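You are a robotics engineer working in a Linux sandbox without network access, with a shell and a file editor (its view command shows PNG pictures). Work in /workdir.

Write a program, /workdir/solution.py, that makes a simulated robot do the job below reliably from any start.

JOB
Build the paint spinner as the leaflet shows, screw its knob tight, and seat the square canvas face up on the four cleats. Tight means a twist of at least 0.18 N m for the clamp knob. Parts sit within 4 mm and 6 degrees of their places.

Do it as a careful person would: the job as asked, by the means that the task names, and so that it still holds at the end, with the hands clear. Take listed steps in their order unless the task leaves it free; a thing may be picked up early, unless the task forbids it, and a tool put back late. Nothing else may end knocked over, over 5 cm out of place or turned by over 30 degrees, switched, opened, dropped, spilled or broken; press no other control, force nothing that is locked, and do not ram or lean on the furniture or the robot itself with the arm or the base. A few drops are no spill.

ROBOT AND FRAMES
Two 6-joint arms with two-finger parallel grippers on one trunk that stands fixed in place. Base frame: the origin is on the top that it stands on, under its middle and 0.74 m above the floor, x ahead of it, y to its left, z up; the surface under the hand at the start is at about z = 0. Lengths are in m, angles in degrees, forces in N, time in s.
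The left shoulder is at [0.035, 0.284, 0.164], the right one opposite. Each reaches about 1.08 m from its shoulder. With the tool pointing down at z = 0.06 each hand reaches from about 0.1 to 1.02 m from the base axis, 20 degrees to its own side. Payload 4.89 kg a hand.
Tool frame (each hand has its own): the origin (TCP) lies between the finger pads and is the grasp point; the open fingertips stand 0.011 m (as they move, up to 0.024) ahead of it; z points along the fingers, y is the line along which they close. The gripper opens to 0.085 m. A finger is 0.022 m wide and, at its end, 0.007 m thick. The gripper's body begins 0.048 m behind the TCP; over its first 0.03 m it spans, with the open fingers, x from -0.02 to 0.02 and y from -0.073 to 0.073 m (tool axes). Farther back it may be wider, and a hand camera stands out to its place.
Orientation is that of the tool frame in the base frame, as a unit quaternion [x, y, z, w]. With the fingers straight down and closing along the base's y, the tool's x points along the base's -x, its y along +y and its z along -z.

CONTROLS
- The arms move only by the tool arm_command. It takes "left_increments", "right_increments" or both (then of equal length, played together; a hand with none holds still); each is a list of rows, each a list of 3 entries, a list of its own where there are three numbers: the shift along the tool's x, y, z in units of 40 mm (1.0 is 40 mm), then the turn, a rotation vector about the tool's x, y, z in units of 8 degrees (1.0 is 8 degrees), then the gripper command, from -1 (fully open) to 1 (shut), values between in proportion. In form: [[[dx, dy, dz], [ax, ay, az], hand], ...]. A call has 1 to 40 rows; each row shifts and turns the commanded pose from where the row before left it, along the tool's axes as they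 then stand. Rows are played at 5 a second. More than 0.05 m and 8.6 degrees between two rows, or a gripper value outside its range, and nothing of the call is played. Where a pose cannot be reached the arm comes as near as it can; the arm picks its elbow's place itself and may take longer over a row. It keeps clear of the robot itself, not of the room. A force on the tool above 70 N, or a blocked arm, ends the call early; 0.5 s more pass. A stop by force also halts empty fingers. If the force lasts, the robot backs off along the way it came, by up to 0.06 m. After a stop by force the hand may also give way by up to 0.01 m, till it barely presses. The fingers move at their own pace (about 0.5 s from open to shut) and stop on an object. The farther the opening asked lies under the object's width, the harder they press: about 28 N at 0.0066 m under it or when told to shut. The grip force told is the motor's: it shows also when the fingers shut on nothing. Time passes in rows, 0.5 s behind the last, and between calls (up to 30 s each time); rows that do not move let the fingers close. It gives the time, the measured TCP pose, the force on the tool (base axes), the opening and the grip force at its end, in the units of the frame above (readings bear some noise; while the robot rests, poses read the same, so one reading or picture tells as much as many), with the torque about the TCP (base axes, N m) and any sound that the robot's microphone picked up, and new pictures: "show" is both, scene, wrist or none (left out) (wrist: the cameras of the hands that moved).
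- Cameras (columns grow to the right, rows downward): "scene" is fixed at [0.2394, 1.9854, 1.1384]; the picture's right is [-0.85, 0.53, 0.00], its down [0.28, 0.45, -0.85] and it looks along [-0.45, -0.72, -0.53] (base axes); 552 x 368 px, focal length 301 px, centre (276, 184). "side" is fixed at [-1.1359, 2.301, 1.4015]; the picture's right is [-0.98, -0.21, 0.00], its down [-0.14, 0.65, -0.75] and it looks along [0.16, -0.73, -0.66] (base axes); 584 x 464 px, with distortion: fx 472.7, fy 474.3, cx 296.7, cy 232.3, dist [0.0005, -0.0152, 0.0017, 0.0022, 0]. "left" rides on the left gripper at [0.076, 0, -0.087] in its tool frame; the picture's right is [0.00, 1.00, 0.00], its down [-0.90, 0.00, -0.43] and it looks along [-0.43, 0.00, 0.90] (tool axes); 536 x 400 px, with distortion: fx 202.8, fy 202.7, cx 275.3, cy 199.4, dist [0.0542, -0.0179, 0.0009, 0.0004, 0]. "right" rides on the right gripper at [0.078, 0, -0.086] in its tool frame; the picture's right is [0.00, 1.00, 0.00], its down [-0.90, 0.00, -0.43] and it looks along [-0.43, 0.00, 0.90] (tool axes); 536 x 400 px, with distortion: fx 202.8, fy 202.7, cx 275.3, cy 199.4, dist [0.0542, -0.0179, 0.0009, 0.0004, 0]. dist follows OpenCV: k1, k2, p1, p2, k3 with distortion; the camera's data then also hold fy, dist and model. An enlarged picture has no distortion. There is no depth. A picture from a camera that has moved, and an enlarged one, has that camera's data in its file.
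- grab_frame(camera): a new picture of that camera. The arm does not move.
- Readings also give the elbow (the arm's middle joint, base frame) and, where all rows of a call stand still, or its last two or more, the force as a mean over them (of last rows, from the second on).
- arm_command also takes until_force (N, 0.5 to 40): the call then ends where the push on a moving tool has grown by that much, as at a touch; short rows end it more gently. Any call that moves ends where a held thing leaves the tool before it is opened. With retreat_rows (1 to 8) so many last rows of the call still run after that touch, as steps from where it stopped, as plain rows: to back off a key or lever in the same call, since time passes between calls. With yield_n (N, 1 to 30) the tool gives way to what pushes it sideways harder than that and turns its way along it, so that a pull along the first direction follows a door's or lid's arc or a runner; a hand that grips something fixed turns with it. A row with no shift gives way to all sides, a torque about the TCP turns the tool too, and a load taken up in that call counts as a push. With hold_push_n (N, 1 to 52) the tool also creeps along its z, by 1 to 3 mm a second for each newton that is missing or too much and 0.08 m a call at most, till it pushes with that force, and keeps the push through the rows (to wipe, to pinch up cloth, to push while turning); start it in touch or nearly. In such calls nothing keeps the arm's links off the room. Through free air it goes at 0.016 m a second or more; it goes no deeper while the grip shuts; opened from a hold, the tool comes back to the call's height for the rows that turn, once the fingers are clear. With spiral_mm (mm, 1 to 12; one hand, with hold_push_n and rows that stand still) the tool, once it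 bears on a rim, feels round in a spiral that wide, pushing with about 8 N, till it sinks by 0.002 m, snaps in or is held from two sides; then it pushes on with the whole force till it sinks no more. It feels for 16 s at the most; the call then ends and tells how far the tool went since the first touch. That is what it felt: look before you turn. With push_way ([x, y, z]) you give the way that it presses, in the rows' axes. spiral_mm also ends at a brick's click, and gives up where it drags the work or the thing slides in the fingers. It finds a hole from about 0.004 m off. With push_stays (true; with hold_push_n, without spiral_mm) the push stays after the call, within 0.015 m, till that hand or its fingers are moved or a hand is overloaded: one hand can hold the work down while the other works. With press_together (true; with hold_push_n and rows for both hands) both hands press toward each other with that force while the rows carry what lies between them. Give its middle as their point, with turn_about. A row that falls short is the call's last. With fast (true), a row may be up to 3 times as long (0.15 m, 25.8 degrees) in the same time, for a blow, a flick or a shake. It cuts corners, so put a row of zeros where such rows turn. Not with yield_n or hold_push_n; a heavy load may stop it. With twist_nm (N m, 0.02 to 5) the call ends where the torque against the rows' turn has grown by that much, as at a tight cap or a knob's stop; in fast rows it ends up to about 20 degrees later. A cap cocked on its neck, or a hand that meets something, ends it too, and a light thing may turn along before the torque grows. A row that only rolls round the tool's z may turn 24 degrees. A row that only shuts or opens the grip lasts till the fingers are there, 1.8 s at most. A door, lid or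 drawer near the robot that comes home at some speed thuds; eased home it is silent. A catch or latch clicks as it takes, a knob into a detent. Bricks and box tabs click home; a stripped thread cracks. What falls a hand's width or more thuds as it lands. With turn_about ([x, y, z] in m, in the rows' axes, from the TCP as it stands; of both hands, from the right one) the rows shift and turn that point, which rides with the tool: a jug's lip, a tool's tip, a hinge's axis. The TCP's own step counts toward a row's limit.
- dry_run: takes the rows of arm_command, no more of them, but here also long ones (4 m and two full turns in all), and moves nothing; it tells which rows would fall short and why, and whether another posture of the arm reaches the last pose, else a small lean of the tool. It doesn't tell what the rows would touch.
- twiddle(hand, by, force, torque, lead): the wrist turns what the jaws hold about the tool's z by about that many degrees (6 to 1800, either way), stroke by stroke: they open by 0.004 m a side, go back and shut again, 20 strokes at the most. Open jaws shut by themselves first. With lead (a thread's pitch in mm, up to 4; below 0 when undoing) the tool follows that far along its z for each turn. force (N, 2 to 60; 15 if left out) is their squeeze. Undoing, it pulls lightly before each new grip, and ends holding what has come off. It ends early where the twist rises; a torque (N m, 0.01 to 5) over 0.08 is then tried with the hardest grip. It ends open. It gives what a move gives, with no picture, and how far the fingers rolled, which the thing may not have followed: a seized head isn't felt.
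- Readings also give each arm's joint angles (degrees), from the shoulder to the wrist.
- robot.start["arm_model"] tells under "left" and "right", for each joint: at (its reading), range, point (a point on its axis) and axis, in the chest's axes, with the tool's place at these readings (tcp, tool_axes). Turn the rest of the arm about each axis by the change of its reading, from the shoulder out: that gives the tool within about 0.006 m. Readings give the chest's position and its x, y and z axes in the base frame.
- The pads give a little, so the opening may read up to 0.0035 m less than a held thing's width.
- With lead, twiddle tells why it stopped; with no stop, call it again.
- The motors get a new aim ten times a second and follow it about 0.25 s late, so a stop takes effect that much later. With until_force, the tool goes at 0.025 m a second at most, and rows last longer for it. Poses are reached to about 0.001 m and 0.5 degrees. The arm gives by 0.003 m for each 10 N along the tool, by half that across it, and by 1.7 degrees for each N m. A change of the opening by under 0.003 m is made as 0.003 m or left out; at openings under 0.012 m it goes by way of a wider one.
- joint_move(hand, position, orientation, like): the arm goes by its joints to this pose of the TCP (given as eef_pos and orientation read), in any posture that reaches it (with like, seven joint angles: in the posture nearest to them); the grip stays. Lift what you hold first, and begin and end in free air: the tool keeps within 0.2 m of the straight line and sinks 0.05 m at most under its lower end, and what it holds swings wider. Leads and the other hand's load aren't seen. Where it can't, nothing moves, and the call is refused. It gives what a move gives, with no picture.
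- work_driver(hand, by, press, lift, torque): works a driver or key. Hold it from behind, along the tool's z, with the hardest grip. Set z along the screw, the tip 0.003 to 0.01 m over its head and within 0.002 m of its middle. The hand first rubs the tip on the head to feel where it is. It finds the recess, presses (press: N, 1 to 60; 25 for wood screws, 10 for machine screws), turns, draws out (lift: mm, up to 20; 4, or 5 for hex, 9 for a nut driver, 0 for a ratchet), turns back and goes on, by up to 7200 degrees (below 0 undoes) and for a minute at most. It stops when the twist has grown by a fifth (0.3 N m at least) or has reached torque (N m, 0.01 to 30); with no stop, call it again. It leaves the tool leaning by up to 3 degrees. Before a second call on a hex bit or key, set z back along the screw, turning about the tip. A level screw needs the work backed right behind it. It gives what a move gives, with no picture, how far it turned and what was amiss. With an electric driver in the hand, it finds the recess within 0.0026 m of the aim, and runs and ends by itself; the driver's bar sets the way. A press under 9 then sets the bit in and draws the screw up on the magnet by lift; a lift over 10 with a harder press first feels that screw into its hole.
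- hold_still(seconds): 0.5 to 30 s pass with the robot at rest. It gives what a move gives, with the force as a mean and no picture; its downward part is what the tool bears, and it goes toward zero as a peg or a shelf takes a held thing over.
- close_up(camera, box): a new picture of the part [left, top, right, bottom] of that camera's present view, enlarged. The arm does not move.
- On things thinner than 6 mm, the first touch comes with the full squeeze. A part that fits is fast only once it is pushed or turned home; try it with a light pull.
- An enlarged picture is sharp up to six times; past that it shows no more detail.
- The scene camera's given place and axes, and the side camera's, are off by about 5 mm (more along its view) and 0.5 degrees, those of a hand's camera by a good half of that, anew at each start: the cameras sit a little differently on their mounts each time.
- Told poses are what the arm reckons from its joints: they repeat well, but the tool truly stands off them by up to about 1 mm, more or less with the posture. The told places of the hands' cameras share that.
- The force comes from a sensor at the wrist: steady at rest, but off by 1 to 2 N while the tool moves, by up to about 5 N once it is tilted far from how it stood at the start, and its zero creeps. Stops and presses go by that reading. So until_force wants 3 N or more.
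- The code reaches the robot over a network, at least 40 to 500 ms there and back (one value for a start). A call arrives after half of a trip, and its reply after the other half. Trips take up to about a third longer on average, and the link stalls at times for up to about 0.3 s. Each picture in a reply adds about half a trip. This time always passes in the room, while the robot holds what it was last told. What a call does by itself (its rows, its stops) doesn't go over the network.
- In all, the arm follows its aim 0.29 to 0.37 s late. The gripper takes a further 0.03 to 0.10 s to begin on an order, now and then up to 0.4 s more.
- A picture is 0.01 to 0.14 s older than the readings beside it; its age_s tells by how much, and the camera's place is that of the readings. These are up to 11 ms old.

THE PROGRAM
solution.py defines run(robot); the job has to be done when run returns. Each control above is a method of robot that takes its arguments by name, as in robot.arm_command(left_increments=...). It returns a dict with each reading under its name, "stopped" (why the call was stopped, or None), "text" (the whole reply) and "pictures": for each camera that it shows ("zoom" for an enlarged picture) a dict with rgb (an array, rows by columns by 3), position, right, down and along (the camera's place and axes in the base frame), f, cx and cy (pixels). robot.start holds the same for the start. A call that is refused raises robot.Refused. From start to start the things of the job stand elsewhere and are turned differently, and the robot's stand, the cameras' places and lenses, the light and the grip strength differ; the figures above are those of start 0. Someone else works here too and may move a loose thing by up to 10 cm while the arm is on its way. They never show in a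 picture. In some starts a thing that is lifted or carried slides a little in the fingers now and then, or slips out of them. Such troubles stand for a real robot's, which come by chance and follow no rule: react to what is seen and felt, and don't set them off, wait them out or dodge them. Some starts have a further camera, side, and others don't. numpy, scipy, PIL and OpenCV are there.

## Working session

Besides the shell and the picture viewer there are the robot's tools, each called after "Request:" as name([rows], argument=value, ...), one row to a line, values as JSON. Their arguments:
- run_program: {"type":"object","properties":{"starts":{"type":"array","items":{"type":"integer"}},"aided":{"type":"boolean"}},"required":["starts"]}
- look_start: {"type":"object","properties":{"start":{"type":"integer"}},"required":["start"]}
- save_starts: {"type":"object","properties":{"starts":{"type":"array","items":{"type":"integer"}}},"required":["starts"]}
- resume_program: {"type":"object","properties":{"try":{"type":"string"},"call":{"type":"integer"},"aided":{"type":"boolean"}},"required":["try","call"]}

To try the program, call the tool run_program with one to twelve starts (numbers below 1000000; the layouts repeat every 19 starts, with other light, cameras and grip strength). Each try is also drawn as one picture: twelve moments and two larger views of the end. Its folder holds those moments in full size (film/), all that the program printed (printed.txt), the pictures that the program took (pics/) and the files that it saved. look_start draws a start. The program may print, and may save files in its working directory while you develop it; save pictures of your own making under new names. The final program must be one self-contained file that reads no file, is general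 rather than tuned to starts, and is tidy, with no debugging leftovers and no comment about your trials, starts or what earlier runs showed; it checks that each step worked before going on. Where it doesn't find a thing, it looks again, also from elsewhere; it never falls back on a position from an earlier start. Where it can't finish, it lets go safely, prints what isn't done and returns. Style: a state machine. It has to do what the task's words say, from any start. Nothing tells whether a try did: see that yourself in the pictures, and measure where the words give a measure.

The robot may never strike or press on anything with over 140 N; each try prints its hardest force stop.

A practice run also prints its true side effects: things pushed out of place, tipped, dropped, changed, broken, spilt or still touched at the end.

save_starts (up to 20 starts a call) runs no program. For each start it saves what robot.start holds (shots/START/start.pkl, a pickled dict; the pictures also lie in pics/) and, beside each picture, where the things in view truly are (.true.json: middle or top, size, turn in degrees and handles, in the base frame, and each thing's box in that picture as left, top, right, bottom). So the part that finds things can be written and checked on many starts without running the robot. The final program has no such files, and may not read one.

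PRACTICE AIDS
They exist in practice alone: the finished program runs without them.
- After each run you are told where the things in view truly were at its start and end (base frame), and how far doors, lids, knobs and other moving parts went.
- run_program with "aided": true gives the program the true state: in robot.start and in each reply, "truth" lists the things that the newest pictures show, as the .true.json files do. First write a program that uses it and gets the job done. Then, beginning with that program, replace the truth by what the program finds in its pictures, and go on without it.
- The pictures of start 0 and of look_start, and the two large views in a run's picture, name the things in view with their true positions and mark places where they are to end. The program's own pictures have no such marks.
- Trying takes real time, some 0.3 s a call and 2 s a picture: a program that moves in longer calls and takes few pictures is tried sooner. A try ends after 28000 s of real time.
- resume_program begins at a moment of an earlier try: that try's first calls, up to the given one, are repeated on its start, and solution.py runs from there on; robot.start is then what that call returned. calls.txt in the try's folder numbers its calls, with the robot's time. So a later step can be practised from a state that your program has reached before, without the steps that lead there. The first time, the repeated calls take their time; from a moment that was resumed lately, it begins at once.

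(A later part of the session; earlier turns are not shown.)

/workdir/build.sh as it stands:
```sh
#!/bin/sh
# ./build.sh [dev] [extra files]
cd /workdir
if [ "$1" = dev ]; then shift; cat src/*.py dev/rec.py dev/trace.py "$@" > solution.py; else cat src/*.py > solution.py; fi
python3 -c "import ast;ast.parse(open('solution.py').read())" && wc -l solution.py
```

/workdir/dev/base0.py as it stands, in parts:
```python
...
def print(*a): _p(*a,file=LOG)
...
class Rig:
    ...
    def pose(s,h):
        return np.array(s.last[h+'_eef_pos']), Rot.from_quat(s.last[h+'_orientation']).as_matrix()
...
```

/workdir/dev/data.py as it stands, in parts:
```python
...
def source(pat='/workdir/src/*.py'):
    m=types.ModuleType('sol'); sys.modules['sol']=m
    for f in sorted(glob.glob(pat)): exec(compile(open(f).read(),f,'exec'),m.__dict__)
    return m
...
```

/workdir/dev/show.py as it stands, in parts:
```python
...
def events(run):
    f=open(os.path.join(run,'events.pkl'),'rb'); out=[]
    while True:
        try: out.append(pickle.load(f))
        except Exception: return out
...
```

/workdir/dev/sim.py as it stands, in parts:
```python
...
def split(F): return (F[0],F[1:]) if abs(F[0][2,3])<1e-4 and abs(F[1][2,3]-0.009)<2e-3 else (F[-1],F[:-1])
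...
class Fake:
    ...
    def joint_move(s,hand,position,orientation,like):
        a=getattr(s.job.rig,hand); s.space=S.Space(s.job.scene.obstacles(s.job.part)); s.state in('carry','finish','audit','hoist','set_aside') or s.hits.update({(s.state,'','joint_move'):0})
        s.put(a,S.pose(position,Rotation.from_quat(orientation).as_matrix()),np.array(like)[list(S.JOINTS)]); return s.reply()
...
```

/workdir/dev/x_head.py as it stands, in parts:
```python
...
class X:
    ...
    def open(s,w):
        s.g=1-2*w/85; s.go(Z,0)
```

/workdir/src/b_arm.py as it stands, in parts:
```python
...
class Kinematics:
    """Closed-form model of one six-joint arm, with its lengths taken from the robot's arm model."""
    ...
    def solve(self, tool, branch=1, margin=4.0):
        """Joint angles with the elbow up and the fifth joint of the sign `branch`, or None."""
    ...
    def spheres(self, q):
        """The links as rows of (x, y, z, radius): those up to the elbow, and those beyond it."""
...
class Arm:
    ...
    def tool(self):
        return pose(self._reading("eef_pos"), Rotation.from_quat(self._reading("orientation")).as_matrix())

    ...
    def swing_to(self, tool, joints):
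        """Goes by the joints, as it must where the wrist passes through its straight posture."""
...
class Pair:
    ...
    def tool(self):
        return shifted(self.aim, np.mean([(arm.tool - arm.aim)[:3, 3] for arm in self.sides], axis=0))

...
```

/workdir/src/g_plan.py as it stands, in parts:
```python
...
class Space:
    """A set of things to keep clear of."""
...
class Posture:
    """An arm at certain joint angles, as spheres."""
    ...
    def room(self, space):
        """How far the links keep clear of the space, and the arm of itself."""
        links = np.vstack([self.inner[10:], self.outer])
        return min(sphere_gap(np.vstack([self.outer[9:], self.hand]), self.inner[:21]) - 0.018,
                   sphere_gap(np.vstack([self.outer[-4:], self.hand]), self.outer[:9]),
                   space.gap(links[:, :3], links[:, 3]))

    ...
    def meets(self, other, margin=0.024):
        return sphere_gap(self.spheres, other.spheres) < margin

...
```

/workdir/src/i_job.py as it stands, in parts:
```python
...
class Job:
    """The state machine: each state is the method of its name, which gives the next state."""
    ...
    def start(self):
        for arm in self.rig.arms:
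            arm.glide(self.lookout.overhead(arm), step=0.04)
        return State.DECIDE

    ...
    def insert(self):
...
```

```bash
cd /workdir; sed -n 300,570p src/i_job.py
```

```text
            if put and self.pilot.go(put.hover, [put.there]):
                if part.shape is CANVAS and not self.feel_in(shifted(put.there.tool, 0.017 * UP)):
                    arm.glide(put.hover.tool, step=0.015)
                    break
                depth = arm.aim[2, 3] - put.there.tool[2, 3] + 0.006
                arm.move(shifted(arm.aim, -depth * UP), step=0.003, until_force=4)
                self.let_go(put.opening)
                part.pose = self.scene.resting(part.shape, part.pose[:3, :3], part.middle)
                if part.shape is CANVAS:
                    part.pose = edge_up(part.pose)
                elif tilt_of(part.pose) < 110:
                    self.moved.add(part)
                return State.RECOVER
        raise Trouble(f"there is no place to lay the {part.name} down")

    def carry(self):
        arm, planner = self.arm, Planner(self.scene, self.part, self.shunned)
        if self.watcher is arm:
            self.lookout.gauge(arm, arm)
        self.put = planner.put(arm, arm.grip, arm.width, self.goals(self.open_steps), self.rise)
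        if not self.put:
            return State.SET_ASIDE
        if self.watcher is arm:
            self.pilot.travel(self.put.hover, self.put.there)
        else:
            self.pilot.follow(self.canvas_routes())
        return State.INSERT

    def insert(self):
        scene, arm, part, before = self.scene, self.arm, self.part, self.scene.spinner
        self.lookout.locate(self.watcher)
        if scene.covered and is_near(before, scene.spinner, 0.003, 3):
            scene.place_spinner(before)     # what was measured with the whole cross in view is more exact
        self.lookout.gauge(arm, self.watcher)
        step = self.step = min(self.open_steps, key=lambda step: norm((scene.spinner @ step.seat - part.pose)[:2, 3]))
        goal = most_like(part.shape, self.goals([step])[0], part.pose)
        if angle_between(part.pose[:3, 2], UP) > 8:
            raise Trouble(f"the {part.name} does not lie right way up in the fingers")
        if part.shape is CLEAT:
            aside = (scene.spinner @ step.seat)[:3, :2] @ PIN_AIMS[self.fumbles % len(PIN_AIMS)] * MM
            goal = shifted(self.lookout.find_hole(arm, goal), aside)
        there = goal @ inverse(arm.grip)
        arm.settle(shifted(there, (step.entry - step.fall + 0.003) * UP))
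        self.in_doubt = True
        if not {CLEAT: self.pin_in, CANVAS: self.lay_on}.get(part.shape, self.feel_in)(there):
            self.in_doubt = part.shape is CANVAS
            arm.glide(shifted(arm.aim, step.entry * UP), step=0.002)
            arm.glide(shifted(there, self.rise * UP), step=0.015)
            raise Trouble(f"the {part.name} did not go onto its seat")
        self.let_go(self.put.opening)
        return State.CHECK

    def feel_in(self, home):
        """Lowers the held part till it bears, nudging it where it catches; tells whether the tool got home."""
        arm, goal = self.arm, home @ self.arm.grip
        frame, free = upright(goal[:3, 3], yaw_of(goal)), arm.force
        leeway = 0.005 if self.part.shape is WASHER else 0.0015      # the washer slides down the rest by itself
        beyond = 0.005 * (self.part.shape is KNOB)      # let go before it bears, the knob may topple off the stud
        for x, y, spin in NUDGES:
            there = frame @ upright((x * MM, y * MM, 0), spin) @ inverse(frame) @ home
            relief = ARM_GIVE * max((arm.force - free)[2] - FIRM_PUSH, 0)
            arm.move(shifted(there, UP * (arm.aim[2, 3] + relief - there[2, 3])))
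            arm.aim = shifted(arm.aim, -relief * UP)    # that only eased the push, and the tool stayed
            arm.move(shifted(there, -beyond * UP), step=0.002, until_force=FIRM_PUSH, yield_n=1.5)
            if arm.tool[2, 3] - there[2, 3] < leeway:
                return True
        return False

    @staticmethod
    def ease_down(arm, height):
        """Lowers the tool bit by bit to this height, or till it touches; gives the force in free air."""
        forces = [arm.feel(arm.aim)] * 3
        for _ in range(round((arm.tool[2, 3] - height) / MM)):
            forces.append(arm.feel(shifted(arm.aim, -MM * UP)))
            if (forces[-1] - np.mean(forces[-5:-2], axis=0))[2] > LIGHT_TOUCH:
                break
        return np.mean(forces[2:6], axis=0)

    def pin_in(self, there):
        """Lowers a cleat into its hole and takes its load off the cross; tells whether it went in."""
        arm = self.arm
        free = self.ease_down(arm, there[2, 3])
        if arm.tool[2, 3] - there[2, 3] > 0.002:
            return False
        for _ in range(2):
            load = arm.force - free
            relief = np.sign(load) * (np.r_[np.abs(load[:2]), load[2]] > CROSS_LOAD)
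            if relief.any():
                arm.feel(shifted(arm.aim, MM * relief))
        return True

    def lay_on(self, there):
        """Lowers the canvas till the cleats bear it; tells whether that is on their shoulders."""
        self.ease_down(self.arm, there[2, 3] - SEAT_LEEWAY)
        return self.arm.tool[2, 3] - there[2, 3] < SEAT_LEEWAY

    def check(self):
        if self.part.shape is not CANVAS:
            self.lookout.locate(self.watcher)
        if not self.verify(self.watcher, self.part, self.step):
            raise Trouble(f"the {self.part.name} does not sit in its place")
        self.shunned = []
        self.in_doubt = self.shape is CANVAS    # the cleats are counted over before and after it goes on
        return State.DECIDE

    def tighten(self):
        scene = self.scene
        for worker, helper in Planner(scene, None).stations()[:6]:
            for reach in (worker, helper):
                reach.there.arm.jaws(reach.opening)
            if self.pilot.follow(self.pilot.routes_for_both(worker.hover, helper.hover)):
                break
        else:
            raise Trouble("there is no room for both hands at the spinner")
        arm, before = worker.there.arm, scene.spinner
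        self.lookout.locate(arm)
        change = scene.spinner @ inverse(before)
        self.in_doubt = True
        try:
            arm.other.settle(change @ helper.hover.tool)
            if arm.other.move(change @ helper.there.tool, step=0.004, until_force=4):
                raise Trouble("the hand that is to hold the cross met something")
            arm.other.jaws(0.028)
            arm.settle(change @ worker.there.tool)
            tight = self.screw(arm)
        finally:
            for reach in (worker, helper):
                hand = reach.there.arm
                hand.jaws(reach.opening)
                hand.glide(shifted(hand.aim, reach.hover.tool[:3, 3] - reach.there.tool[:3, 3]), step=0.015)
        self.lookout.locate(arm)
        if not (tight and self.verify(arm, scene.knob, TIGHTENING)):
            raise Trouble("the knob is not screwed down tight")
        self.in_doubt = False
        return State.DECIDE

    def screw(self, arm):
        """Turns the knob down, stroke by stroke; tells whether the twist rose to the torque wanted."""
        lowest = arm.tool[2, 3] - KNOB_TRAVEL
        for _ in range(5):
            angle = float(np.clip(360 * (arm.tool[2, 3] - lowest) / (THREAD_PITCH * MM), 30, 1800))
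            reply = self.rig.call("twiddle", hand=arm.name, by=angle, lead=THREAD_PITCH, torque=KNOB_TORQUE)
            arm.aim, arm.opening = arm.tool, arm.width
            if "torque asked for" in (reply["stopped"] or ""):
                return True
        return False

    def hoist(self):
        """Carries a face-up canvas between both hands: off the spinner if it lies on it, else onto the cleats."""
        scene, canvas, planner = self.scene, self.scene.canvas, Planner(self.scene, self.scene.canvas)
        for arm in self.rig.arms:
            arm.jaws(0.0)
        goals = scene.spare_places(canvas, np.eye(3), 15) if scene.buried else self.goals(self.open_steps)
        for pair, waypoints in itertools.islice(planner.hoists(goals), 12):
            hovers = planner.pair_postures(pair, pair.aim @ CLASP_HOVER, CLASP_OPEN)
            if self.pilot.follow(self.pilot.routes_for_both(*hovers)):
                break
        else:
            canvas.pose = None
            raise Trouble("there is no room for both hands at the canvas")
        grip = inverse(pair.aim) @ canvas.pose
        if not (self.lookout.inspect_stray(canvas, self.rig.arms) and is_near(pair.aim @ grip, canvas.pose, 0.005, 4)):
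            raise Trouble("the canvas lies otherwise than it seemed to")
        there, canvas.pose, self.in_doubt = canvas.pose @ inverse(grip), None, True
        pair.aim = pair.aim @ CLASP_HOVER
        try:
            self.carry_between(pair, there, waypoints)
        finally:
            pair.spread_to(CLASP_OPEN)
            pair.glide(pair.aim @ CLASP_HOVER, step=0.015)
        return State.RECOVER

    def carry_between(self, pair, there, waypoints):
        """Comes down beside the canvas, clasps it, and carries it along the waypoints till it bears at the last."""
        pair.glide(there @ pose(-0.03 * UP), step=0.015)
        if pair.move(there, step=0.004, until_force=5):
            raise Trouble("the fingers met something beside the canvas")
        pair.spread_to(CLASP_SHUT)
        for waypoint in waypoints[:-1]:
            if pair.squeeze < 4:
                raise Trouble("the canvas is not held between the hands")
            pair.glide(waypoint, waypoint, waypoint)
        self.ease_down(pair, waypoints[-1][2, 3] - SEAT_LEEWAY)

    def audit(self):
        """Looks the spinner over, for the part that is due and for the cleats."""
        scene, shape = self.scene, CLEAT if self.shape is CANVAS else self.shape
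        arm = self.lookout.overlook(Planner(scene, None).overlooks[self.setbacks::3])
        if shape is CLEAT:
            arm = self.count_over(arm, CANVAS)
            if scene.canvas.pose is None:
                return State.SURVEY
        perhaps_there = [Thing(shape, scene.spinner @ step.seat) for step in self.to_do if step.shape is shape]
        self.lookout.locate(arm, *perhaps_there)
        if scene.covered:
            for cleat in self.lookout.missing_cleats():
                self.strike_off(cleat)
                cleat.pose = None
            if self.to_do:
                self.strike_off(scene.canvas)
        else:
            self.count_over(arm, shape)
        self.in_doubt = False
        return State.DECIDE

    def count_over(self, arm, shape):
        """Finds out anew which parts of this shape are built in, with a second look from elsewhere if one seems
        to be gone; gives the arm that looked last."""
        scene = self.scene
        steps = [step for step in LEAFLET if step.shape is shape and step is not TIGHTENING]
        seats = [(scene.spinner @ step.seat)[:3, 3] for step in steps]
        parts = [part for part in scene.parts if part.shape is shape and part is not arm.other.load
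                 and (part.pose is None or cdist([part.pose[:3, 3]], seats).min() < 0.035)]
        done_before = set(self.done)
        for part in parts:
            self.strike_off(part)
        self.share_out(arm, parts, steps)
        if done_before - self.done:
            eye = Posture.of(arm).eye
            posts = [post for post in Planner(scene, None).overlooks if norm(post.eye - eye) > 0.12]
            arm = self.lookout.overlook(posts + [Posture.of(arm)])
            self.share_out(arm, parts, steps)
        return arm

    def share_out(self, arm, parts, steps):
        """Looks at the seat of each of these steps that is not done, for one of the parts that are not built in."""
        loose = [part for part in parts if part not in self.scene.seats]
        for part in loose:
            part.pose = None
        for step in steps:
            unplaced = [part for part in loose if part.pose is None]
            if unplaced and step not in self.done:
                self.verify(arm, unplaced[0], step)

    def recover(self):
        self.troubles[len(self.done)] += 1
        self.fumbles += 1
        if self.setbacks > MOST_TROUBLES:
            return State.GIVE_UP
        if self.holding:
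            self.rig.call("hold_still", seconds=1.0)
            if self.arm.width < 0.004:
                self.arm.load = self.part.pose = None
                self.in_doubt = True
        if self.arm:
            self.pilot.make_way(self.arm.other, Posture.of(self.arm).spheres, 0.04)
        return State.DECIDE

    def finish(self):
        for arm in self.rig.arms:
            self.pilot.park(arm)
        print("The spinner is built, its knob is tight and the canvas is seated.")
        return State.END

    def give_up(self):
            if self.holding:
                self.set_aside()
            if self.holding:
                self.arm.move(shifted(self.arm.aim, -self.arm.aim[2, 3] * UP), step=0.005, until_force=4)
                self.let_go(self.arm.width + 0.01)
        for arm in self.rig.arms:
                self.pilot.park(arm)
        print("Not done:", "; ".join(step.words for step in self.to_do) or "the last check of the finished spinner")
        return State.END


def run(robot):
    Job(robot).run()
```

```bash
cd /workdir; cat dev/rec.py | head -80; cat dev/trace.py; cat dev/resume.py; cat dev/x_go.py; grep -n "^ *#\?34[2-9]" runs/100_start128/calls.txt | head -20
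```

```text
# ---- development only
import pickle, time, traceback
np.set_printoptions(precision=4,suppress=True,linewidth=200)
LOG=open('log.txt','w',buffering=1)
def log(*a): print(*a,file=LOG)
VIEWS=open('views.pkl','wb'); NV=[0]; TRUTH={}; TAG=['']; NC=[0]
_call=Rig.call
def call(self,control,**kw):
    r=_call(self,control,**kw); NC[0]+=1
    if r.get('truth') and r.get('pictures'): TRUTH['last']=r['truth']
    if control=='close_up':
        arm=self.left if kw['camera']=='left' else self.right
        p=dict(r['pictures']['zoom']); p['rgb']=cv2.imencode('.png',np.ascontiguousarray(p['rgb']))[1]
        pickle.dump(dict(i=NV[0],tag=TAG[0],pic=p,hand=arm.name,mount=arm.camera.mount,corr=arm.camera.correction,width=arm.width,truth=r.get('truth'),q=arm.joints,call=NC[0]),VIEWS); VIEWS.flush(); NV[0]+=1
    elif control!='dry_run':
        opt={k:v for k,v in kw.items() if 'increments' not in k and k not in('push_way','like','position','orientation')}
        extra=[x for x in r['text'].split('\n') if not x.startswith(('left_','right_','chest','time_s','head','left joints','right joints','stopped'))]
        if opt or r['stopped'] or extra:
            h=kw.get('hand') or ('left' if 'left_increments' in kw else 'right')
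            st=r['stopped']; st='TOUCH' if st and 'changed by as much' in st else st
            log(f'  #{NC[0]}',control[:7],h,opt,r[h+'_eef_pos'],'F',r[h+'_contact_force'],'w',r[h+'_width'],st or '',extra or '')
    return r
Rig.call=call
_rig=Rig.__init__
def rig_init(self,robot):
    pickle.dump(dict(robot.start),open('start.pkl','wb')); _rig(self,robot)
Rig.__init__=rig_init
NAMES={'foot':'spinner foot','bearing':'thrust bearing','hub':'spinner hub','washer':'brass washer','knob':'clamp knob','cleat':'canvas cleat','canvas':'square canvas'}
FITS=[]; EV=open('events.pkl','wb')
_fit=Fit.__init__
def fit_init(self,*a,**k): _fit(self,*a,**k); FITS.append(self.share)
Fit.__init__=fit_init
def vs(part):
    if part.pose is None: return part.name+' None'
    L=[t for t in TRUTH.get('last',[]) if t['name']==NAMES.get(part.name,part.name)]
    o='%s %s t%.0f y%.0f'%(part.name,(part.middle*1e3).round(1),tilt_of(part.pose),yaw_of(part.pose))
    if L:
        t=min(L,key=lambda t:norm(t['centre']-part.middle)); o+=' | err %s t%s y%s'%(((part.middle-t['centre'])*1e3).round(1),t['tilt'],t['yaw'])
    return o
def snap(sc,arms): return dict(board=sc.board.pose,poses=[p.pose for p in sc.parts],seats={sc.parts.index(p):s for p,s in sc.seats.items()},spinner=sc.spinner,arms={a.name:dict(gains=a.camera.gains,corr=a.camera.correction,tool=a.tool,aim=a.aim,q=a.joints,width=a.width,load=a.load and sc.parts.index(a.load),grip=a.grip) for a in arms})
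def wrap_look(name):
    f=getattr(Lookout,name); static=isinstance(Lookout.__dict__[name],staticmethod)
    def g(self,*a,**k):
        TAG[0]=name; del FITS[:]; sc=self.scene; r='EXC'; n0=NV[0]; before=snap(sc,self.arms)
        part=next((x for x in a if x in sc.parts),None)
        if name=='gauge': part=a[0].load; g0=a[0].grip
        if name in('locate','calibrate'): part=sc.hub if sc.hub in sc.seats else sc.foot
        try: r=f(*a,**k) if static else f(self,*a,**k); return r
        finally:
            x=''
            if name=='gauge': x='d %s r %s w %.1f'%(((apply(a[0].grip,part.shape.middle)-apply(g0,part.shape.middle))*1e3).round(1),turn_vector(a[0].grip[:3,:3]@g0[:3,:3].T).round(1),a[0].width*1e3)
            if part: log('   ',name,'v%d'%(NV[0]-1),'sh %.2f'%max(FITS+[0]),r if isinstance(r,(bool,np.bool_,str)) else '',vs(part),x)
            pickle.dump(dict(kind=name,v0=n0,v1=NV[0],part=part and sc.parts.index(part),before=before,after=snap(sc,self.arms),share=max(FITS+[0]),result=r if isinstance(r,(bool,np.bool_,str)) else None),EV); EV.flush()
    setattr(Lookout,name,g)
for n in('sweep','calibrate','inspect','gauge','locate','is_seated'): wrap_look(n)
def wrap_state(name):
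    f=getattr(Job,name)
    def g(self):
        log(name.upper(),self.to_do[0].shape.name if self.to_do else '','#%d'%NC[0],'t%.0f'%self.rig.readings['time_s'],'cpu%.0f'%time.process_time())
        pickle.dump(dict(kind=name.upper(),call=NC[0],done=[LEAFLET.index(s) for s in self.done],origin=self.origin,before=snap(self.scene,self.rig.arms)),EV); EV.flush()
        try: r=f(self)
        except Trouble as t: log('TROUBLE',name,t); raise
        except Exception: log(traceback.format_exc()); raise
        if name=='plan' and r is State.APPROACH: log('    plan',self.arm.name,'detour' if self.detour else '','cost %.1f+%.1f lean %d/%d w %d'%(self.pick.cost,self.put.cost,lean_of(self.pick.there.tool),lean_of(self.put.there.tool),self.grasp_plan.width*1e3),self.pick.there.q.round(),self.put.there.q.round())
        if name=='survey': log('    ',[(p.name,None if p.pose is None else ((p.middle*1e3).round().astype(int).tolist(),int(tilt_of(p.pose)))) for p in self.scene.parts if p not in self.scene.seats])
        return r
    setattr(Job,name,g)
for s in State:
    if s not in(State.END,State.DECIDE): wrap_state(s.name.lower())
_mc=Lookout.missing_cleats
def missing_cleats(self):
    TAG[0]='under'; n=NV[0]; m=_mc(self); log('    under v%d-%d missing %d'%(n,NV[0]-1,len(m))); return m
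Lookout.missing_cleats=missing_cleats
_feel=Arm.feel
def feel(self,goal):
    f=_feel(self,goal); log('      feel',(self.tool[:3,3]*1e3).round(1),f); return f
Arm.feel=feel
_fh=Lookout.find_hole
def find_hole(self,arm,goal):
    TAG[0]='hole'; del FITS[:]; g=_fh(self,arm,goal); log('    hole v%d'%(NV[0]-1),'sh %.2f'%max(FITS),(g[:3,3]*1e3).round(1),'moved',((g-goal)[:2,3]*1e3).round(1),'out',unit((goal-self.scene.spinner)[:2,3]).round(2)); return g
Lookout.find_hole=find_hole
_pp=Pair._play
def pplay(self,t,s,**k):
    r=_pp(self,t,s,**k); log('      pair feel' if len(t)==5 else '      pair',(self.tool[:3,3]*1e3).round(1),'sp %.1f real %.1f sq %.1f'%(self.spread*1e3,norm(np.subtract(*[a.tool[:3,3] for a in self.sides]))*1e3,self.squeeze),[a.force.tolist() for a in self.sides],[(t['centre'],t['tilt'],t['yaw']) for t in TRUTH.get('last',[]) if t['name']=='square canvas'] if 0 else ''); return r
Pair._play=pplay
_ic=Lookout.inspect_stray
def ic(self,part,arms):
    TAG[0]='canvas'; del FITS[:]; r=_ic(self,part,arms); log('    inspect_canvas v%d'%(NV[0]-1),'sh %.2f'%FITS[-1],r,vs(part)); return r
Lookout.inspect_stray=ic
import glob, os
def _all(f):
    f=open(f,'rb'); out=[]
    while True:
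        try: out.append(pickle.load(f))
        except Exception: return out
def restore(robot,run,call,kind=None):
    d='/workdir/runs/'+run
    class R0: start=pickle.load(open(d+'/start.pkl' if os.path.exists(d+'/start.pkl') else '/workdir/shots/%s/start.pkl'%run.split('start')[1],'rb'))
    job=Job(R0); job.rig.robot=robot; job.rig.call('hold_still',seconds=0.5); NC[0]=call+1
    e=[e for e in _all(d+'/events.pkl') if e.get('call')==call and kind in(None,e['kind'])][0]; sn=e['before']; sc=job.scene
    sc.board.pose=sc.leaflets.pose=sn['board']; sc.room.pose=upright(sn['board'][:3,3])
    for p,T in zip(sc.parts,sn['poses']): p.pose=T
    sc.seats={sc.parts[k]:next((t.seat for t in LEAFLET if t.shape is sc.parts[k].shape and np.allclose(t.seat,s)),s) for k,s in sn['seats'].items()}; sc.spinner=sn['spinner']
    V=_all(d+'/views.pkl')
    for a in job.rig.arms:
        s=sn['arms'][a.name]; a.camera.gains=s.get('gains',np.ones(3)); s['width']=a.width if s['width'] is None else s['width']; a.aim=a.tool if s['aim'] is None else s['aim']; a.grip=s['grip']; a.load=s['load'] and sc.parts[s['load']]; a.opening=0 if a.load else s['width']
        a.camera.correction=sn['arms'][a.name].get('corr',([np.eye(4)]+[v['corr'] for v in V if v['hand']==a.name])[-1])
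        if a.load: job.arm,job.part=a,a.load
    job.uncalibrated=[]; job.done={LEAFLET[k] for k in e['done']}; job.origin=e['origin']; job.grasp_plan=Grasp(None,0,0); job.pilot.choose_parks(job.rig.arms)
    return job
def run(robot):
    job=restore(robot,RUN,CALL); job.in_doubt=STATE is State.AUDIT; job.start=lambda: STATE; job.run()
342:342 804.5 s arm_command
343:343 807.6 s arm_command
344:344 812.8 s arm_command
345:345 817.6 s joint_move
346:346 821.6 s arm_command
347:347 823.0 s arm_command
348:348 824.8 s hold_still
349:349 827.5 s arm_command
```

```bash
cd /workdir; grep -n "#34[0-9]" runs/100_start128/log.txt | cut -c1-900 | head -20
```

```text
237:  #341 arm_com left {'until_force': 5} [0.439, -0.27, 0.1644] F [0.1, 0.6, 0.3] w 0.0363  
238:  #343 arm_com left {'until_force': 12} [0.4398, -0.2699, 0.2136] F [-0.1, 0.9, -1.9] w 0.0167  
239:CARRY canvas #343 t808 cpu35
240:  #345 joint_m left {'hand': 'left'} [0.3259, -0.149, 0.3152] F [-1.0, 2.4, -3.2] w 0.0167  
241:  #346 arm_com left {} [0.2819, -0.1355, 0.4075] F [-1.6, 2.4, -4.2] w 0.0167 stopped in row 13 (left hand): the arm was blocked (forearm on something outside); the commanded pose is now the measured one ['left hand out of reach, approached as far as the arm can: row 13 (row 13: joint 4 at its end (1 is at the shoulder); short by 0.012 m and 6.0 degrees)', 'the left forearm leant on something, up to 75 N', 'heard: thud, thud, thud', 'hardest press of base, trunk or arm so far: 69 N', 'stops so far: 1']
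242:  #347 arm_com left {} [0.2797, -0.121, 0.3847] F [-1.4, 2.6, -4.1] w 0.0167 stopped in row 3 (left hand): the arm was blocked (forearm on something outside); the commanded pose is now the measured one ['left hand out of reach, approached as far as the arm can: row 3 (row 3: joint 4 at its end (1 is at the shoulder); short by 0.028 m and 8.0 degrees)', 'the left forearm leant on something, up to 49 N', 'heard: thud', 'hardest press of base, trunk or arm so far: 69 N', 'stops so far: 2']
244:RECOVER canvas #347 t823 cpu35
245:  #348 hold_st right {'seconds': 1.0} [0.3631, -0.4131, 0.5252] F [0.4, -0.4, -0.3] w 0.0372  ['the left forearm leant on something, up to 9 N', 'hardest press of base, trunk or arm so far: 69 N', 'stops so far: 2']
246:CARRY canvas #348 t825 cpu35
247:  #349 arm_com right {} [0.2771, -0.3719, 0.6586] F [0.5, -0.7, -0.6] w 0.0372  ['the left forearm leant on something, up to 8 N', 'hardest press of base, trunk or arm so far: 69 N', 'stops so far: 2']
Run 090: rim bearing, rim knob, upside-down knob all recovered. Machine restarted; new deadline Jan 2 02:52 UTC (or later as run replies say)
Run 091: clean v3 on 112-123
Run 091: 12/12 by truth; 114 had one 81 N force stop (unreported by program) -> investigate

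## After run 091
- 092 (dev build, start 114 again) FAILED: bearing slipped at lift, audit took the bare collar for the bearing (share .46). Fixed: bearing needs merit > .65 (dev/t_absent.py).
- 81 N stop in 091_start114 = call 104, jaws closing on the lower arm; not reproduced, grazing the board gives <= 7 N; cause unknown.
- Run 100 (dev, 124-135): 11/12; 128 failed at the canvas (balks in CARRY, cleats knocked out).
```

```bash
cd /workdir; cat dev/sim.py | head -120; cat > /tmp/q.py <<'E'
import pickle,sys,numpy as np
np.set_printoptions(precision=3,suppress=True,linewidth=200)
def _all(f):
    f=open(f,'rb'); out=[]
    while True:
        try: out.append(pickle.load(f))
        except Exception: return out
for e in _all('/workdir/runs/100_start128/events.pkl'):
    if e.get('call',0) and 330<=e['call']<=352:
        print(e['kind'],e['call'],{k:(v['q'],v['tool'][:3,3]) for k,v in e['before']['arms'].items()})
s=pickle.load(open('/workdir/runs/100_start128/start.pkl','rb'))
print(s['arm_model']['left']['range'])
E
python3 /tmp/q.py
```

```text
"""Offline kinematic run of the state machine with perfect perception. python3 dev/sim.py 0-18 | 100-140 [-v]"""
import sys,time,traceback; sys.path.insert(0,'/workdir/dev')
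from show import *
from scipy.spatial.transform import Rotation
S=source(); cv2.setNumThreads(1)
FOUND=pickle.load(open('/workdir/dev/found.pkl','rb'))
def set_board(sc,B): sc.board.pose=sc.leaflets.pose=B; sc.room.pose=S.upright(B[:3,3])
def split(F): return (F[0],F[1:]) if abs(F[0][2,3])<1e-4 and abs(F[1][2,3]-0.009)<2e-3 else (F[-1],F[:-1])
def layout(n):
    if n<19: return split(FOUND[n])
    rng=np.random.default_rng(n); sc=S.Scene(); B=S.upright((rng.uniform(.30,.356),rng.uniform(-.07,.066),0),rng.normal(0,.5)); set_board(sc,B)
    sc.canvas.pose=B@S.RACK
    bases=[S.Thing(S.Shape('b',bulk=[S.lathe([(78,0),(78,100)])]),S.pose((.06,y,0))) for y in(-.42,.42)]
    pegs=S.Thing(S.Shape('p',bulk=S.BOARD.solids[1:]),B)
    for k,p in enumerate(sc.parts[:11]):
        for t in range(500):
            b,P=split(FOUND[rng.integers(19)]); j=rng.integers(7,11) if k>=7 else k
            m=S.apply(B@S.inverse(b)@P[j],p.shape.middle)+np.r_[rng.normal(0,.025,2),0]*(p is not sc.washer)
            Q=S.turn((0,0,90+rng.normal(0,10) if 'arm' in p.name else rng.uniform(0,360)))
            if k>=7 and rng.random()<.09: Q=Q@S.turn((0,80,0))
            off=sc.off_board(m)
            if p is sc.hub and -.006<off<.045 and rng.random()<.6: Q=Q@S.turn((0,60,0))@S.turn((0,0,rng.uniform(0,90)))
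            elif p.shape in(S.BEARING,S.KNOB) and 0<off<.013: Q=S.turn((0,-17,0))
            elif p is sc.hub and -.002<off<.016 or k>=7 and abs(off)<.005: continue
            p.pose=sc.resting(p.shape,Q,m); sk=S.apply(p.pose,p.shape.skin)
            if p is sc.washer or S.Space(sc.known(p)+bases+[pegs,sc.mast,sc.leaflets]).gap(sk)>.008 and S.norm((m-S.apply(B,S.WASHER_STAND))[:2])>.045: break
    return B,[p.pose for p in sc.parts]
class Fake:
    class Refused(Exception): pass
    def __init__(s,n):
        s.start=pickle.load(open('/workdir/shots/%d/start.pkl'%(n%19),'rb')); s.r=dict(s.start); s.hits={}; s.n=0; s.state=''
    def bind(s,job): s.job=job; s.aim={a.name:a.tool for a in job.rig.arms}
    def put(s,a,T,q):
        s.r[a.name+'_eef_pos']=T[:3,3].copy(); s.r[a.name+'_orientation']=Rotation.from_matrix(T[:3,:3]).as_quat(); s.r[a.name+'_joint angles']=np.insert(q,2,0); s.aim[a.name]=T
        job=s.job; p=S.Posture(a,q); H=S.hand_points(T,s.r[a.name+'_width']); L=np.vstack([p.inner[10:],p.outer])
        g={'hand':s.space.gap(H),'link':s.space.gap(L[:,:3],L[:,3]),'arm':S.sphere_gap(p.spheres,S.Posture(a.other,a.other.joints).spheres)-.015,
           'self':S.sphere_gap(np.vstack([p.outer[9:],p.hand]),p.inner[:21])-.02}
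        if a.load and s.state=='carry': g['load']=s.space.gap(S.apply(T@a.grip,a.load.shape.skin))
        for k,v in g.items():
            key=(s.state,job.to_do[0].shape.name if job.to_do else '',k)
            if v<-.0006 and key[::2]!=('set_aside','hand'): s.hits[key]=min(s.hits.get(key,0),round(v*1e3))
    def reply(s,text='',stopped=None):
        s.n+=1; s.r['time_s']+=0.8; return dict(s.r,text=text,stopped=stopped)
    def arm_command(s,left_increments=None,right_increments=None,**k):
        a=s.job.rig.arms[left_increments is None]; T=s.aim[a.name]; q=a.joints; s.space=S.Space(s.job.scene.obstacles(s.job.part,a.load))
        for d,w,g in left_increments or right_increments:
            assert S.norm(d)*.04<=.0501 and S.norm(w)*8<=8.6
            T=T@S.pose(np.array(d)*.04,S.turn(np.array(w)*8)); q2=a.model.solve(T,1 if q[4]>0 else -1,0.0); s.r['time_s']+=.2
            if q2 is None or np.abs(q2-q).max()>60: return s.reply('out of reach')
            q=q2; o=(1-g)/2*.085; s.r[a.name+'_width']=o if o>.002 or s.state not in('grasp',) and not a.load else s.job.grasp_plan.width; s.put(a,T,q)
        return s.reply()
    def joint_move(s,hand,position,orientation,like):
        a=getattr(s.job.rig,hand); s.space=S.Space(s.job.scene.obstacles(s.job.part)); s.state in('carry','finish','audit','hoist','set_aside') or s.hits.update({(s.state,'','joint_move'):0})
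        s.put(a,S.pose(position,Rotation.from_quat(orientation).as_matrix()),np.array(like)[list(S.JOINTS)]); return s.reply()
    def hold_still(s,seconds): return s.reply()
    def twiddle(s,**k): return s.reply('','torque asked for')
def simulate(n,verbose=False,hook=None):
    B,P=layout(n); robot=Fake(n); job=S.Job(robot); robot.bind(job); sc=job.scene; out=[]; t0=time.process_time(); true=dict(zip(sc.parts,P))
    S.print=lambda *a: out.append((job.to_do[0].shape.name+' ' if job.to_do else '')+' '.join(map(str,a)))
    for a in job.rig.arms: a.camera.look_wide=lambda: None; a.camera.balance=lambda v: None
    sc.find_board=lambda v: set_board(sc,B)
    def find(v,wanted):
        for p in wanted: p.pose=true[p]
    sc.find=find; L=job.lookout
    def calibrate(arm):
        tip=S.apply(sc.foot.pose,S.SPINDLE_TIP.middle); ok=0
        for yaw,offset in S.SPINDLE_VIEWS:
            R=S.tool_down(yaw-45*arm.model.side); ok+=job.pilot.visit(arm,S.pose(tip-R@offset*1e-3,R))
        if ok<5: out.append('calib only %d'%ok)
        sc.place_spinner(S.pose(sc.foot.pose[:3,3]))
    def inspect(arm,part):
        eye=(arm.tool@arm.camera.mount)[:3,3]; o=S.Posture(arm.other,arm.other.joints)
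        if any(t.hides([part.middle],eye) for t in sc.known(part)+[sc.mast] if t.distance([part.middle])[0]>.009) or S.sphere_gap(np.c_[np.linspace(eye,part.middle,20),np.zeros(20)],np.vstack([o.spheres,S.Posture(arm,arm.joints).inner]))<0: out.append('hidden '+part.name)
        return True
    L.calibrate=calibrate; L.inspect=inspect; L.gauge=lambda *a: None; L.locate=lambda *a: None; L.find_hole=lambda a,g: g; L.is_seated=lambda *a: True
    mc=L.missing_cleats; lose=['-u' in sys.argv]
    def missing():
        seen=[]
        class V:
            def mask(s,c): seen.append(1); return np.ones((4,4),np.uint8)
            def project(s,p): return np.ones((len(p),2))
        for a in job.rig.arms: a.camera.look_at=lambda *a: V()
        n0=robot.r['time_s']; mc()
        if len(seen)<4 or robot.r['time_s']-n0>45: out.append('under saw %d in %d s'%(len(seen),robot.r['time_s']-n0))
        if lose[0]: lose[0]=False; sc.cleats[0].pose=None; true[sc.cleats[0]]=P[7]; gone.append(sc.seats[sc.cleats[0]]); return [sc.cleats[0]]
        return []
    gone=[]
    def seated(arm,part,seat):
        if robot.state=='check': gone[:]=[g for g in gone if g is not seat]
        return not any(g is seat for g in gone)
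    L.missing_cleats=missing; L.is_seated=seated
    def wrap(name):
        f=getattr(job,name)
        def g():
            robot.state=name; t=time.process_time()
            if hook: hook(job,name)
            try: r=f()
            finally:
                for p in sc.known(): true[p]=p.pose
            if name=='plan' and r is S.State.APPROACH:
                if job.detour: out.append(('pinch ' if job.grasp_plan.leeway>.004 else 'detour ')+job.part.name)
                if verbose: print('plan',job.part.name,(job.part.middle*1e3).round(),job.arm.name,'cost %.1f+%.1f lean %d/%d w %d'%(job.pick.cost,job.put.cost,S.lean_of(job.pick.there.tool),S.lean_of(job.put.there.tool),job.grasp_plan.width*1e3),job.pick.there.q.round(),job.put.there.q.round(),'cpu %.1f t %d'%(time.process_time()-t,robot.r['time_s']))
            return r
        setattr(job,name,g)
    for st in S.State:
        if st is not S.State.END: wrap(st.name.lower())
    S.MOST_TROUBLES=4
    try: job.run()
    except KeyboardInterrupt: return job
    except Exception: out.append(traceback.format_exc())
    done=not job.to_do; msgs=[m for m in dict.fromkeys(out) if 'is built' not in m and 'Not done' not in m]
    return '%d %s t%d cpu%d %s %s'%(n,'ok' if done else 'FAIL',robot.r['time_s'],time.process_time()-t0,['%s%s'%(m,' x%d'%out.count(m) if out.count(m)>1 else '') for m in msgs] or '',' '.join('%s:%s'%('/'.join(k),v) for k,v in robot.hits.items()))
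if __name__=='__main__':
    from multiprocessing import Pool
    N=[]
    for a in sys.argv[1].split(','): N+=list(range(int(a.split('-')[0]),int(a.split('-')[-1])+1))
    if '-v' in sys.argv:
        for n in N: print(simulate(n,True))
    else:
        with Pool(2) as Pl:
PLAN 332 {'left': (array([-24.8, -21.9,  80. ,  58. ,  89.9, -14.9]), array([0.365, 0.413, 0.523])), 'right': (array([ 34.9, -23.9, 118. , 114. ,  88.5,  -4.6]), array([ 0.303, -0.079,  0.331]))}
APPROACH 332 {'left': (array([-24.8, -21.9,  80. ,  58. ,  89.9, -14.9]), array([0.365, 0.413, 0.523])), 'right': (array([ 34.9, -23.9, 118. , 114. ,  88.5,  -4.6]), array([ 0.303, -0.079,  0.331]))}
GRASP 338 {'left': (array([ 51.4,  42.2,  50.9,  93. ,  90.1, 141.5]), array([ 0.44 , -0.27 ,  0.215])), 'right': (array([-24.7, -21.9,  79.7,  57.6,  90.3, -14.5]), array([ 0.363, -0.413,  0.525]))}
CARRY 343 {'left': (array([ 51.5,  42.2,  51.1,  93.1,  90.2, 141.5]), array([ 0.44 , -0.27 ,  0.214])), 'right': (array([-24.7, -21.9,  79.7,  57.6,  90.3, -14.5]), array([ 0.363, -0.413,  0.525]))}
RECOVER 347 {'left': (array([ 42.1,  41.4, 105.6, -66.2,  60.4, -80.4]), array([ 0.28 , -0.121,  0.385])), 'right': (array([-24.7, -21.9,  79.7,  57.6,  90.4, -14.5]), array([ 0.363, -0.413,  0.525]))}
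CARRY 348 {'left': (array([ 42.1,  41.4, 105.6, -66.2,  60.4, -80.4]), array([ 0.28 , -0.121,  0.385])), 'right': (array([-24.7, -21.9,  79.7,  57.6,  90.3, -14.5]), array([ 0.363, -0.413,  0.525]))}
RECOVER 351 {'left': (array([ 22.3,  24.2, 105. ,  29.6,  10.4, -67.1]), array([ 0.306, -0.083,  0.213])), 'right': (array([-24.1, -17.7,  49.8,  32. ,  90.3, -13.9]), array([ 0.277, -0.372,  0.658]))}
CARRY 352 {'left': (array([ 22.3,  24.2, 105. ,  29.6,  10.4, -67.1]), array([ 0.306, -0.083,  0.213])), 'right': (array([-24. , -17.7,  49.8,  32. ,  90.3, -13.9]), array([ 0.277, -0.372,  0.658]))}
[[-170.0, 170.0], [-95.0, 112.0], [0.0, 0.0], [2.0, 164.0], [-66.0, 273.0], [-170.0, 170.0], [-175.0, 175.0]]
```

```bash
cd /workdir; cat > solution.py <<'E'
def run(robot):
    s=robot.start
    print(s['left_joint angles'],s['left_eef_pos'],s['left_orientation'])
    print(s['text'][:1500])
E
ls runs/100_start128; ls runs/100_start128/film | head -20
```

```text
calls.txt
events.pkl
film
film.png
log.txt
pics
printed.txt
solution.py
start.pkl
views.pkl
00_0s.png
01_38s.png
02_101s.png
03_148s.png
04_240s.png
05_335s.png
06_651s.png
07_895s.png
08_1121s.png
09_1321s.png
10_1663s.png
11_1922s.png
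```

Request:
resume_program(try="100_start128", call=345)

```text
start 128: the program ran to its end; ended at 818 s after 0 calls; force stops 0; side effects: sp canvas is still touched; picture: runs/101_start128/film.png
truly, at the start (base frame, m): spinner foot middle [0.331, -0.058, 0.037], turned 144.0 degrees; spinner hub middle [0.209, 0.27, 0.039], turned -144.0 degrees; lower arm middle [0.34, 0.265, 0.015], turned -81.0 degrees; upper arm middle [0.483, 0.248, 0.015], turned -94.0 degrees; canvas cleat middle [0.476, 0.074, 0.033], turned -109.0 degrees; canvas cleat middle [0.478, -0.295, 0.033], turned -16.0 degrees; square canvas middle [0.44, -0.285, 0.085], turned -90.0 degrees; spinner leaflet middle [0.634, -0.029, 0.133], turned -90.0 degrees; mailer leaflet middle [0.624, 0.485, 0.133], turned -90.0 degrees
truly, at the end (base frame, m): spinner foot middle [0.331, -0.058, 0.037], turned 144.0 degrees; spinner hub middle [0.332, -0.058, 0.073], turned -178.0 degrees; lower arm middle [0.331, -0.058, 0.081], turned 3.0 degrees; upper arm middle [0.331, -0.058, 0.081], turned -86.0 degrees; canvas cleat middle [0.401, -0.055, 0.1], turned -95.0 degrees; canvas cleat middle [0.336, -0.127, 0.1], turned -150.0 degrees; square canvas middle [0.28, -0.207, 0.348], turned 85.0 degrees; spinner board middle [0.355, -0.035, 0.017], turned -90.0 degrees; spinner leaflet middle [0.634, -0.029, 0.133], turned -90.0 degrees
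[29.1, 40.6, 0.0, 75.9, -32.8, 15.2, -66.3] [0.3259, -0.1488, 0.3152] [0.239, -0.575, 0.397, 0.674]
time_s: 817.6
left_eef_pos: [0.3259, -0.1488, 0.3152]
left_orientation: [0.239, -0.575, 0.397, 0.674]
left_contact_force: [-1.0, 2.4, -3.2]
left_ft_torque: [-0.3, 0.14, 0.26]
left_width: 0.0167
left_grasp_force: 34.4
left_joint angles: [29.1, 40.6, 0.0, 75.9, -32.8, 15.2, -66.3]
left_elbow: [0.2979, 0.2789, 0.487]
right_eef_pos: [0.3629, -0.4135, 0.5251]
right_orientation: [0.088, 0.996, -0.002, -0.002]
right_contact_force: [0.3, -0.5, -0.5]
right_ft_torque: [0.06, 0.05, -0.02]
right_width: 0.0372
right_grasp_force: 0.1
right_joint angles: [-24.7, -21.9, 0.0, 79.7, 57.6, 90.3, -14.5]
right_elbow: [-0.0809, -0.347, 0.5579]
chest position: [0.0, -0.0001, 0.1638]
chest axes: [[1.0, 0.0, 0.0], [0.0, 1.0, 0.0], [0.0, 0.0, 1.0]]
```

```bash
cd /workdir; ./build.sh >/dev/null; cat > /tmp/q.py <<'E'
import sys; sys.path.insert(0,'/workdir/dev')
from show import *
from scipy.spatial.transform import Rotation
S=source()
s=pickle.load(open('/workdir/runs/100_start128/start.pkl','rb'))
K=S.Kinematics(s['arm_model']['left'],np.array(s['chest position']))
T=S.pose([0.3259, -0.1488, 0.3152],Rotation.from_quat([0.239, -0.575, 0.397, 0.674]).as_matrix())
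print(K.solve(T,1,0),K.solve(T,-1,0))
print(T)
E
python3 /tmp/q.py; grep -c joint_m runs/*/log.txt | grep -v ":0" | wc -l; grep -h joint_m runs/*/log.txt | wc -l; grep -A1 joint_m runs/*/log.txt | grep -E "reach|leant|blocked" | cut -c1-330
```

```text
[ 29.1036  40.5495  75.9495 -32.8798  15.103  -66.4173] [ 29.1036  31.6103 112.0638 174.2954 -15.103  113.5827]
[[ 0.0232 -0.8103 -0.5856  0.3259]
 [ 0.2604  0.5704 -0.779  -0.1488]
 [ 0.9652 -0.1344  0.2242  0.3152]
 [ 0.      0.      0.      1.    ]]
31
71
runs/071_start73/log.txt-  #397 arm_com right {} [0.2509, 0.0355, 0.271] F [0.3, -0.4, -0.4] w 0.0363  ['right hand out of reach, approached as far as the arm can: row 18 (row 18: the arm would meet the other arm; short by 0.007 m and 4.0 degrees)']
runs/076_start73/log.txt-  #398 arm_com right {} [0.2504, 0.0368, 0.2712] F [0.7, -0.3, -0.8] w 0.0363  ['right hand out of reach, approached as far as the arm can: row 18 (row 18: the arm would meet the other arm; short by 0.007 m and 3.0 degrees)']
runs/100_start128/log.txt-  #346 arm_com left {} [0.2819, -0.1355, 0.4075] F [-1.6, 2.4, -4.2] w 0.0167 stopped in row 13 (left hand): the arm was blocked (forearm on something outside); the commanded pose is now the measured one ['left hand out of reach, approached as far as the arm can: row 13 (row 13: joint 4 at its end (1 is
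runs/100_start130/log.txt-  #343 arm_com left {} [0.2623, 0.0399, 0.1629] F [-3.8, 1.0, -2.8] w 0.0168  ['the right upper arm leant on something, up to 4 N']
runs/100_start130/log.txt-  #472 arm_com right {} [0.2535, 0.0328, 0.274] F [0.3, -1.5, 2.2] w 0.0848  ['right hand out of reach, approached as far as the arm can: row 17 (row 17: the arm would meet the other arm; short by 0.005 m and 3.0 degrees)']
```

```bash
cd /workdir; cat > solution.py <<'E'
def run(robot):
    s=robot.start
    print(s['left_joint angles'],s['left_eef_pos'],s['left_orientation'])
    r=robot.joint_move(hand='left',position=[0.3259, -0.1488, 0.3152],orientation=[0.239, -0.575, 0.397, 0.674],like=[29.1,31.6,0,112.1,174.3,-15.1,113.6])
    print(r['left_joint angles'],r['time_s']-s['time_s'],[l for l in r['text'].split('\n') if not l.startswith(('left_','right_','chest'))])
E
```

```text
(no output)
```

Request:
resume_program(try="100_start128", call=344)

```text
start 128: the program ran to its end; ended at 818 s after 1 calls; force stops 0; side effects: sp canvas is still touched; picture: runs/102_start128/film.png
truly, at the start (base frame, m): spinner foot middle [0.331, -0.058, 0.037], turned 144.0 degrees; spinner hub middle [0.209, 0.27, 0.039], turned -144.0 degrees; lower arm middle [0.34, 0.265, 0.015], turned -81.0 degrees; upper arm middle [0.483, 0.248, 0.015], turned -94.0 degrees; canvas cleat middle [0.476, 0.074, 0.033], turned -109.0 degrees; canvas cleat middle [0.478, -0.295, 0.033], turned -16.0 degrees; square canvas middle [0.44, -0.285, 0.085], turned -90.0 degrees; spinner leaflet middle [0.634, -0.029, 0.133], turned -90.0 degrees; mailer leaflet middle [0.624, 0.485, 0.133], turned -90.0 degrees
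truly, at the end (base frame, m): spinner foot middle [0.331, -0.058, 0.037], turned 144.0 degrees; spinner hub middle [0.332, -0.058, 0.073], turned -178.0 degrees; lower arm middle [0.331, -0.058, 0.081], turned 3.0 degrees; upper arm middle [0.331, -0.058, 0.081], turned -86.0 degrees; canvas cleat middle [0.401, -0.055, 0.1], turned -95.0 degrees; canvas cleat middle [0.336, -0.127, 0.1], turned -150.0 degrees; square canvas middle [0.28, -0.207, 0.348], turned 84.0 degrees; spinner board middle [0.355, -0.035, 0.017], turned -90.0 degrees; spinner leaflet middle [0.634, -0.029, 0.133], turned -90.0 degrees
[35.3, 35.2, 0.0, 90.1, 147.9, 14.1, 122.0] [0.4016, -0.274, 0.2683] [-0.443, 0.645, -0.27, -0.561]
[29.1, 40.6, 0.0, 75.8, -32.6, 15.3, -66.0] 4.800000000000068 ['time_s: 817.6']
```

```bash
cd /workdir; cat > dev/x_cross.py <<'E'

def run(robot):
    job=Job(robot); L,R=job.rig.arms; rng=np.random.default_rng(5); out=[]
    pk=Posture(R,np.array([-50,-18,50,32,90.,-15])); R.swing_to(pk.tool,pk.q)
    def ok(p): return p.spheres[24:,2].min()>0.3 and not p.meets(pk,0.06) and p.room(Space([]))>0.012 and p.tool[0,3]>0.25
    def go(p):
        q0=L.joints
        try: L.swing_to(p.tool,p.q); r=L.joints; m=''
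        except Trouble as t: r=L.joints; m=str(t)
        out.append((q0,p.q,r,m)); return np.abs(r-p.q).max()<8
    n=0
    while n<110:
        q=np.array([rng.uniform(-15,50),rng.uniform(-15,40),rng.uniform(55,135),rng.uniform(-40,230),0,rng.uniform(-150,150)])
        d=rng.normal(0,1,6)*(3,3,8,10,0,8); s=rng.choice([13,16,22,30])
        a,b=Posture(L,q-d+(0,0,0,0,s,0)),Posture(L,q+d-(0,0,0,0,s,0))
        if not(ok(a) and ok(b)): continue
        n+=1
        if go(a) and go(b): go(a)
    pickle.dump(out,open('cross.pkl','wb'))
E
./build.sh dev dev/x_cross.py
```

```text
2773 solution.py
```

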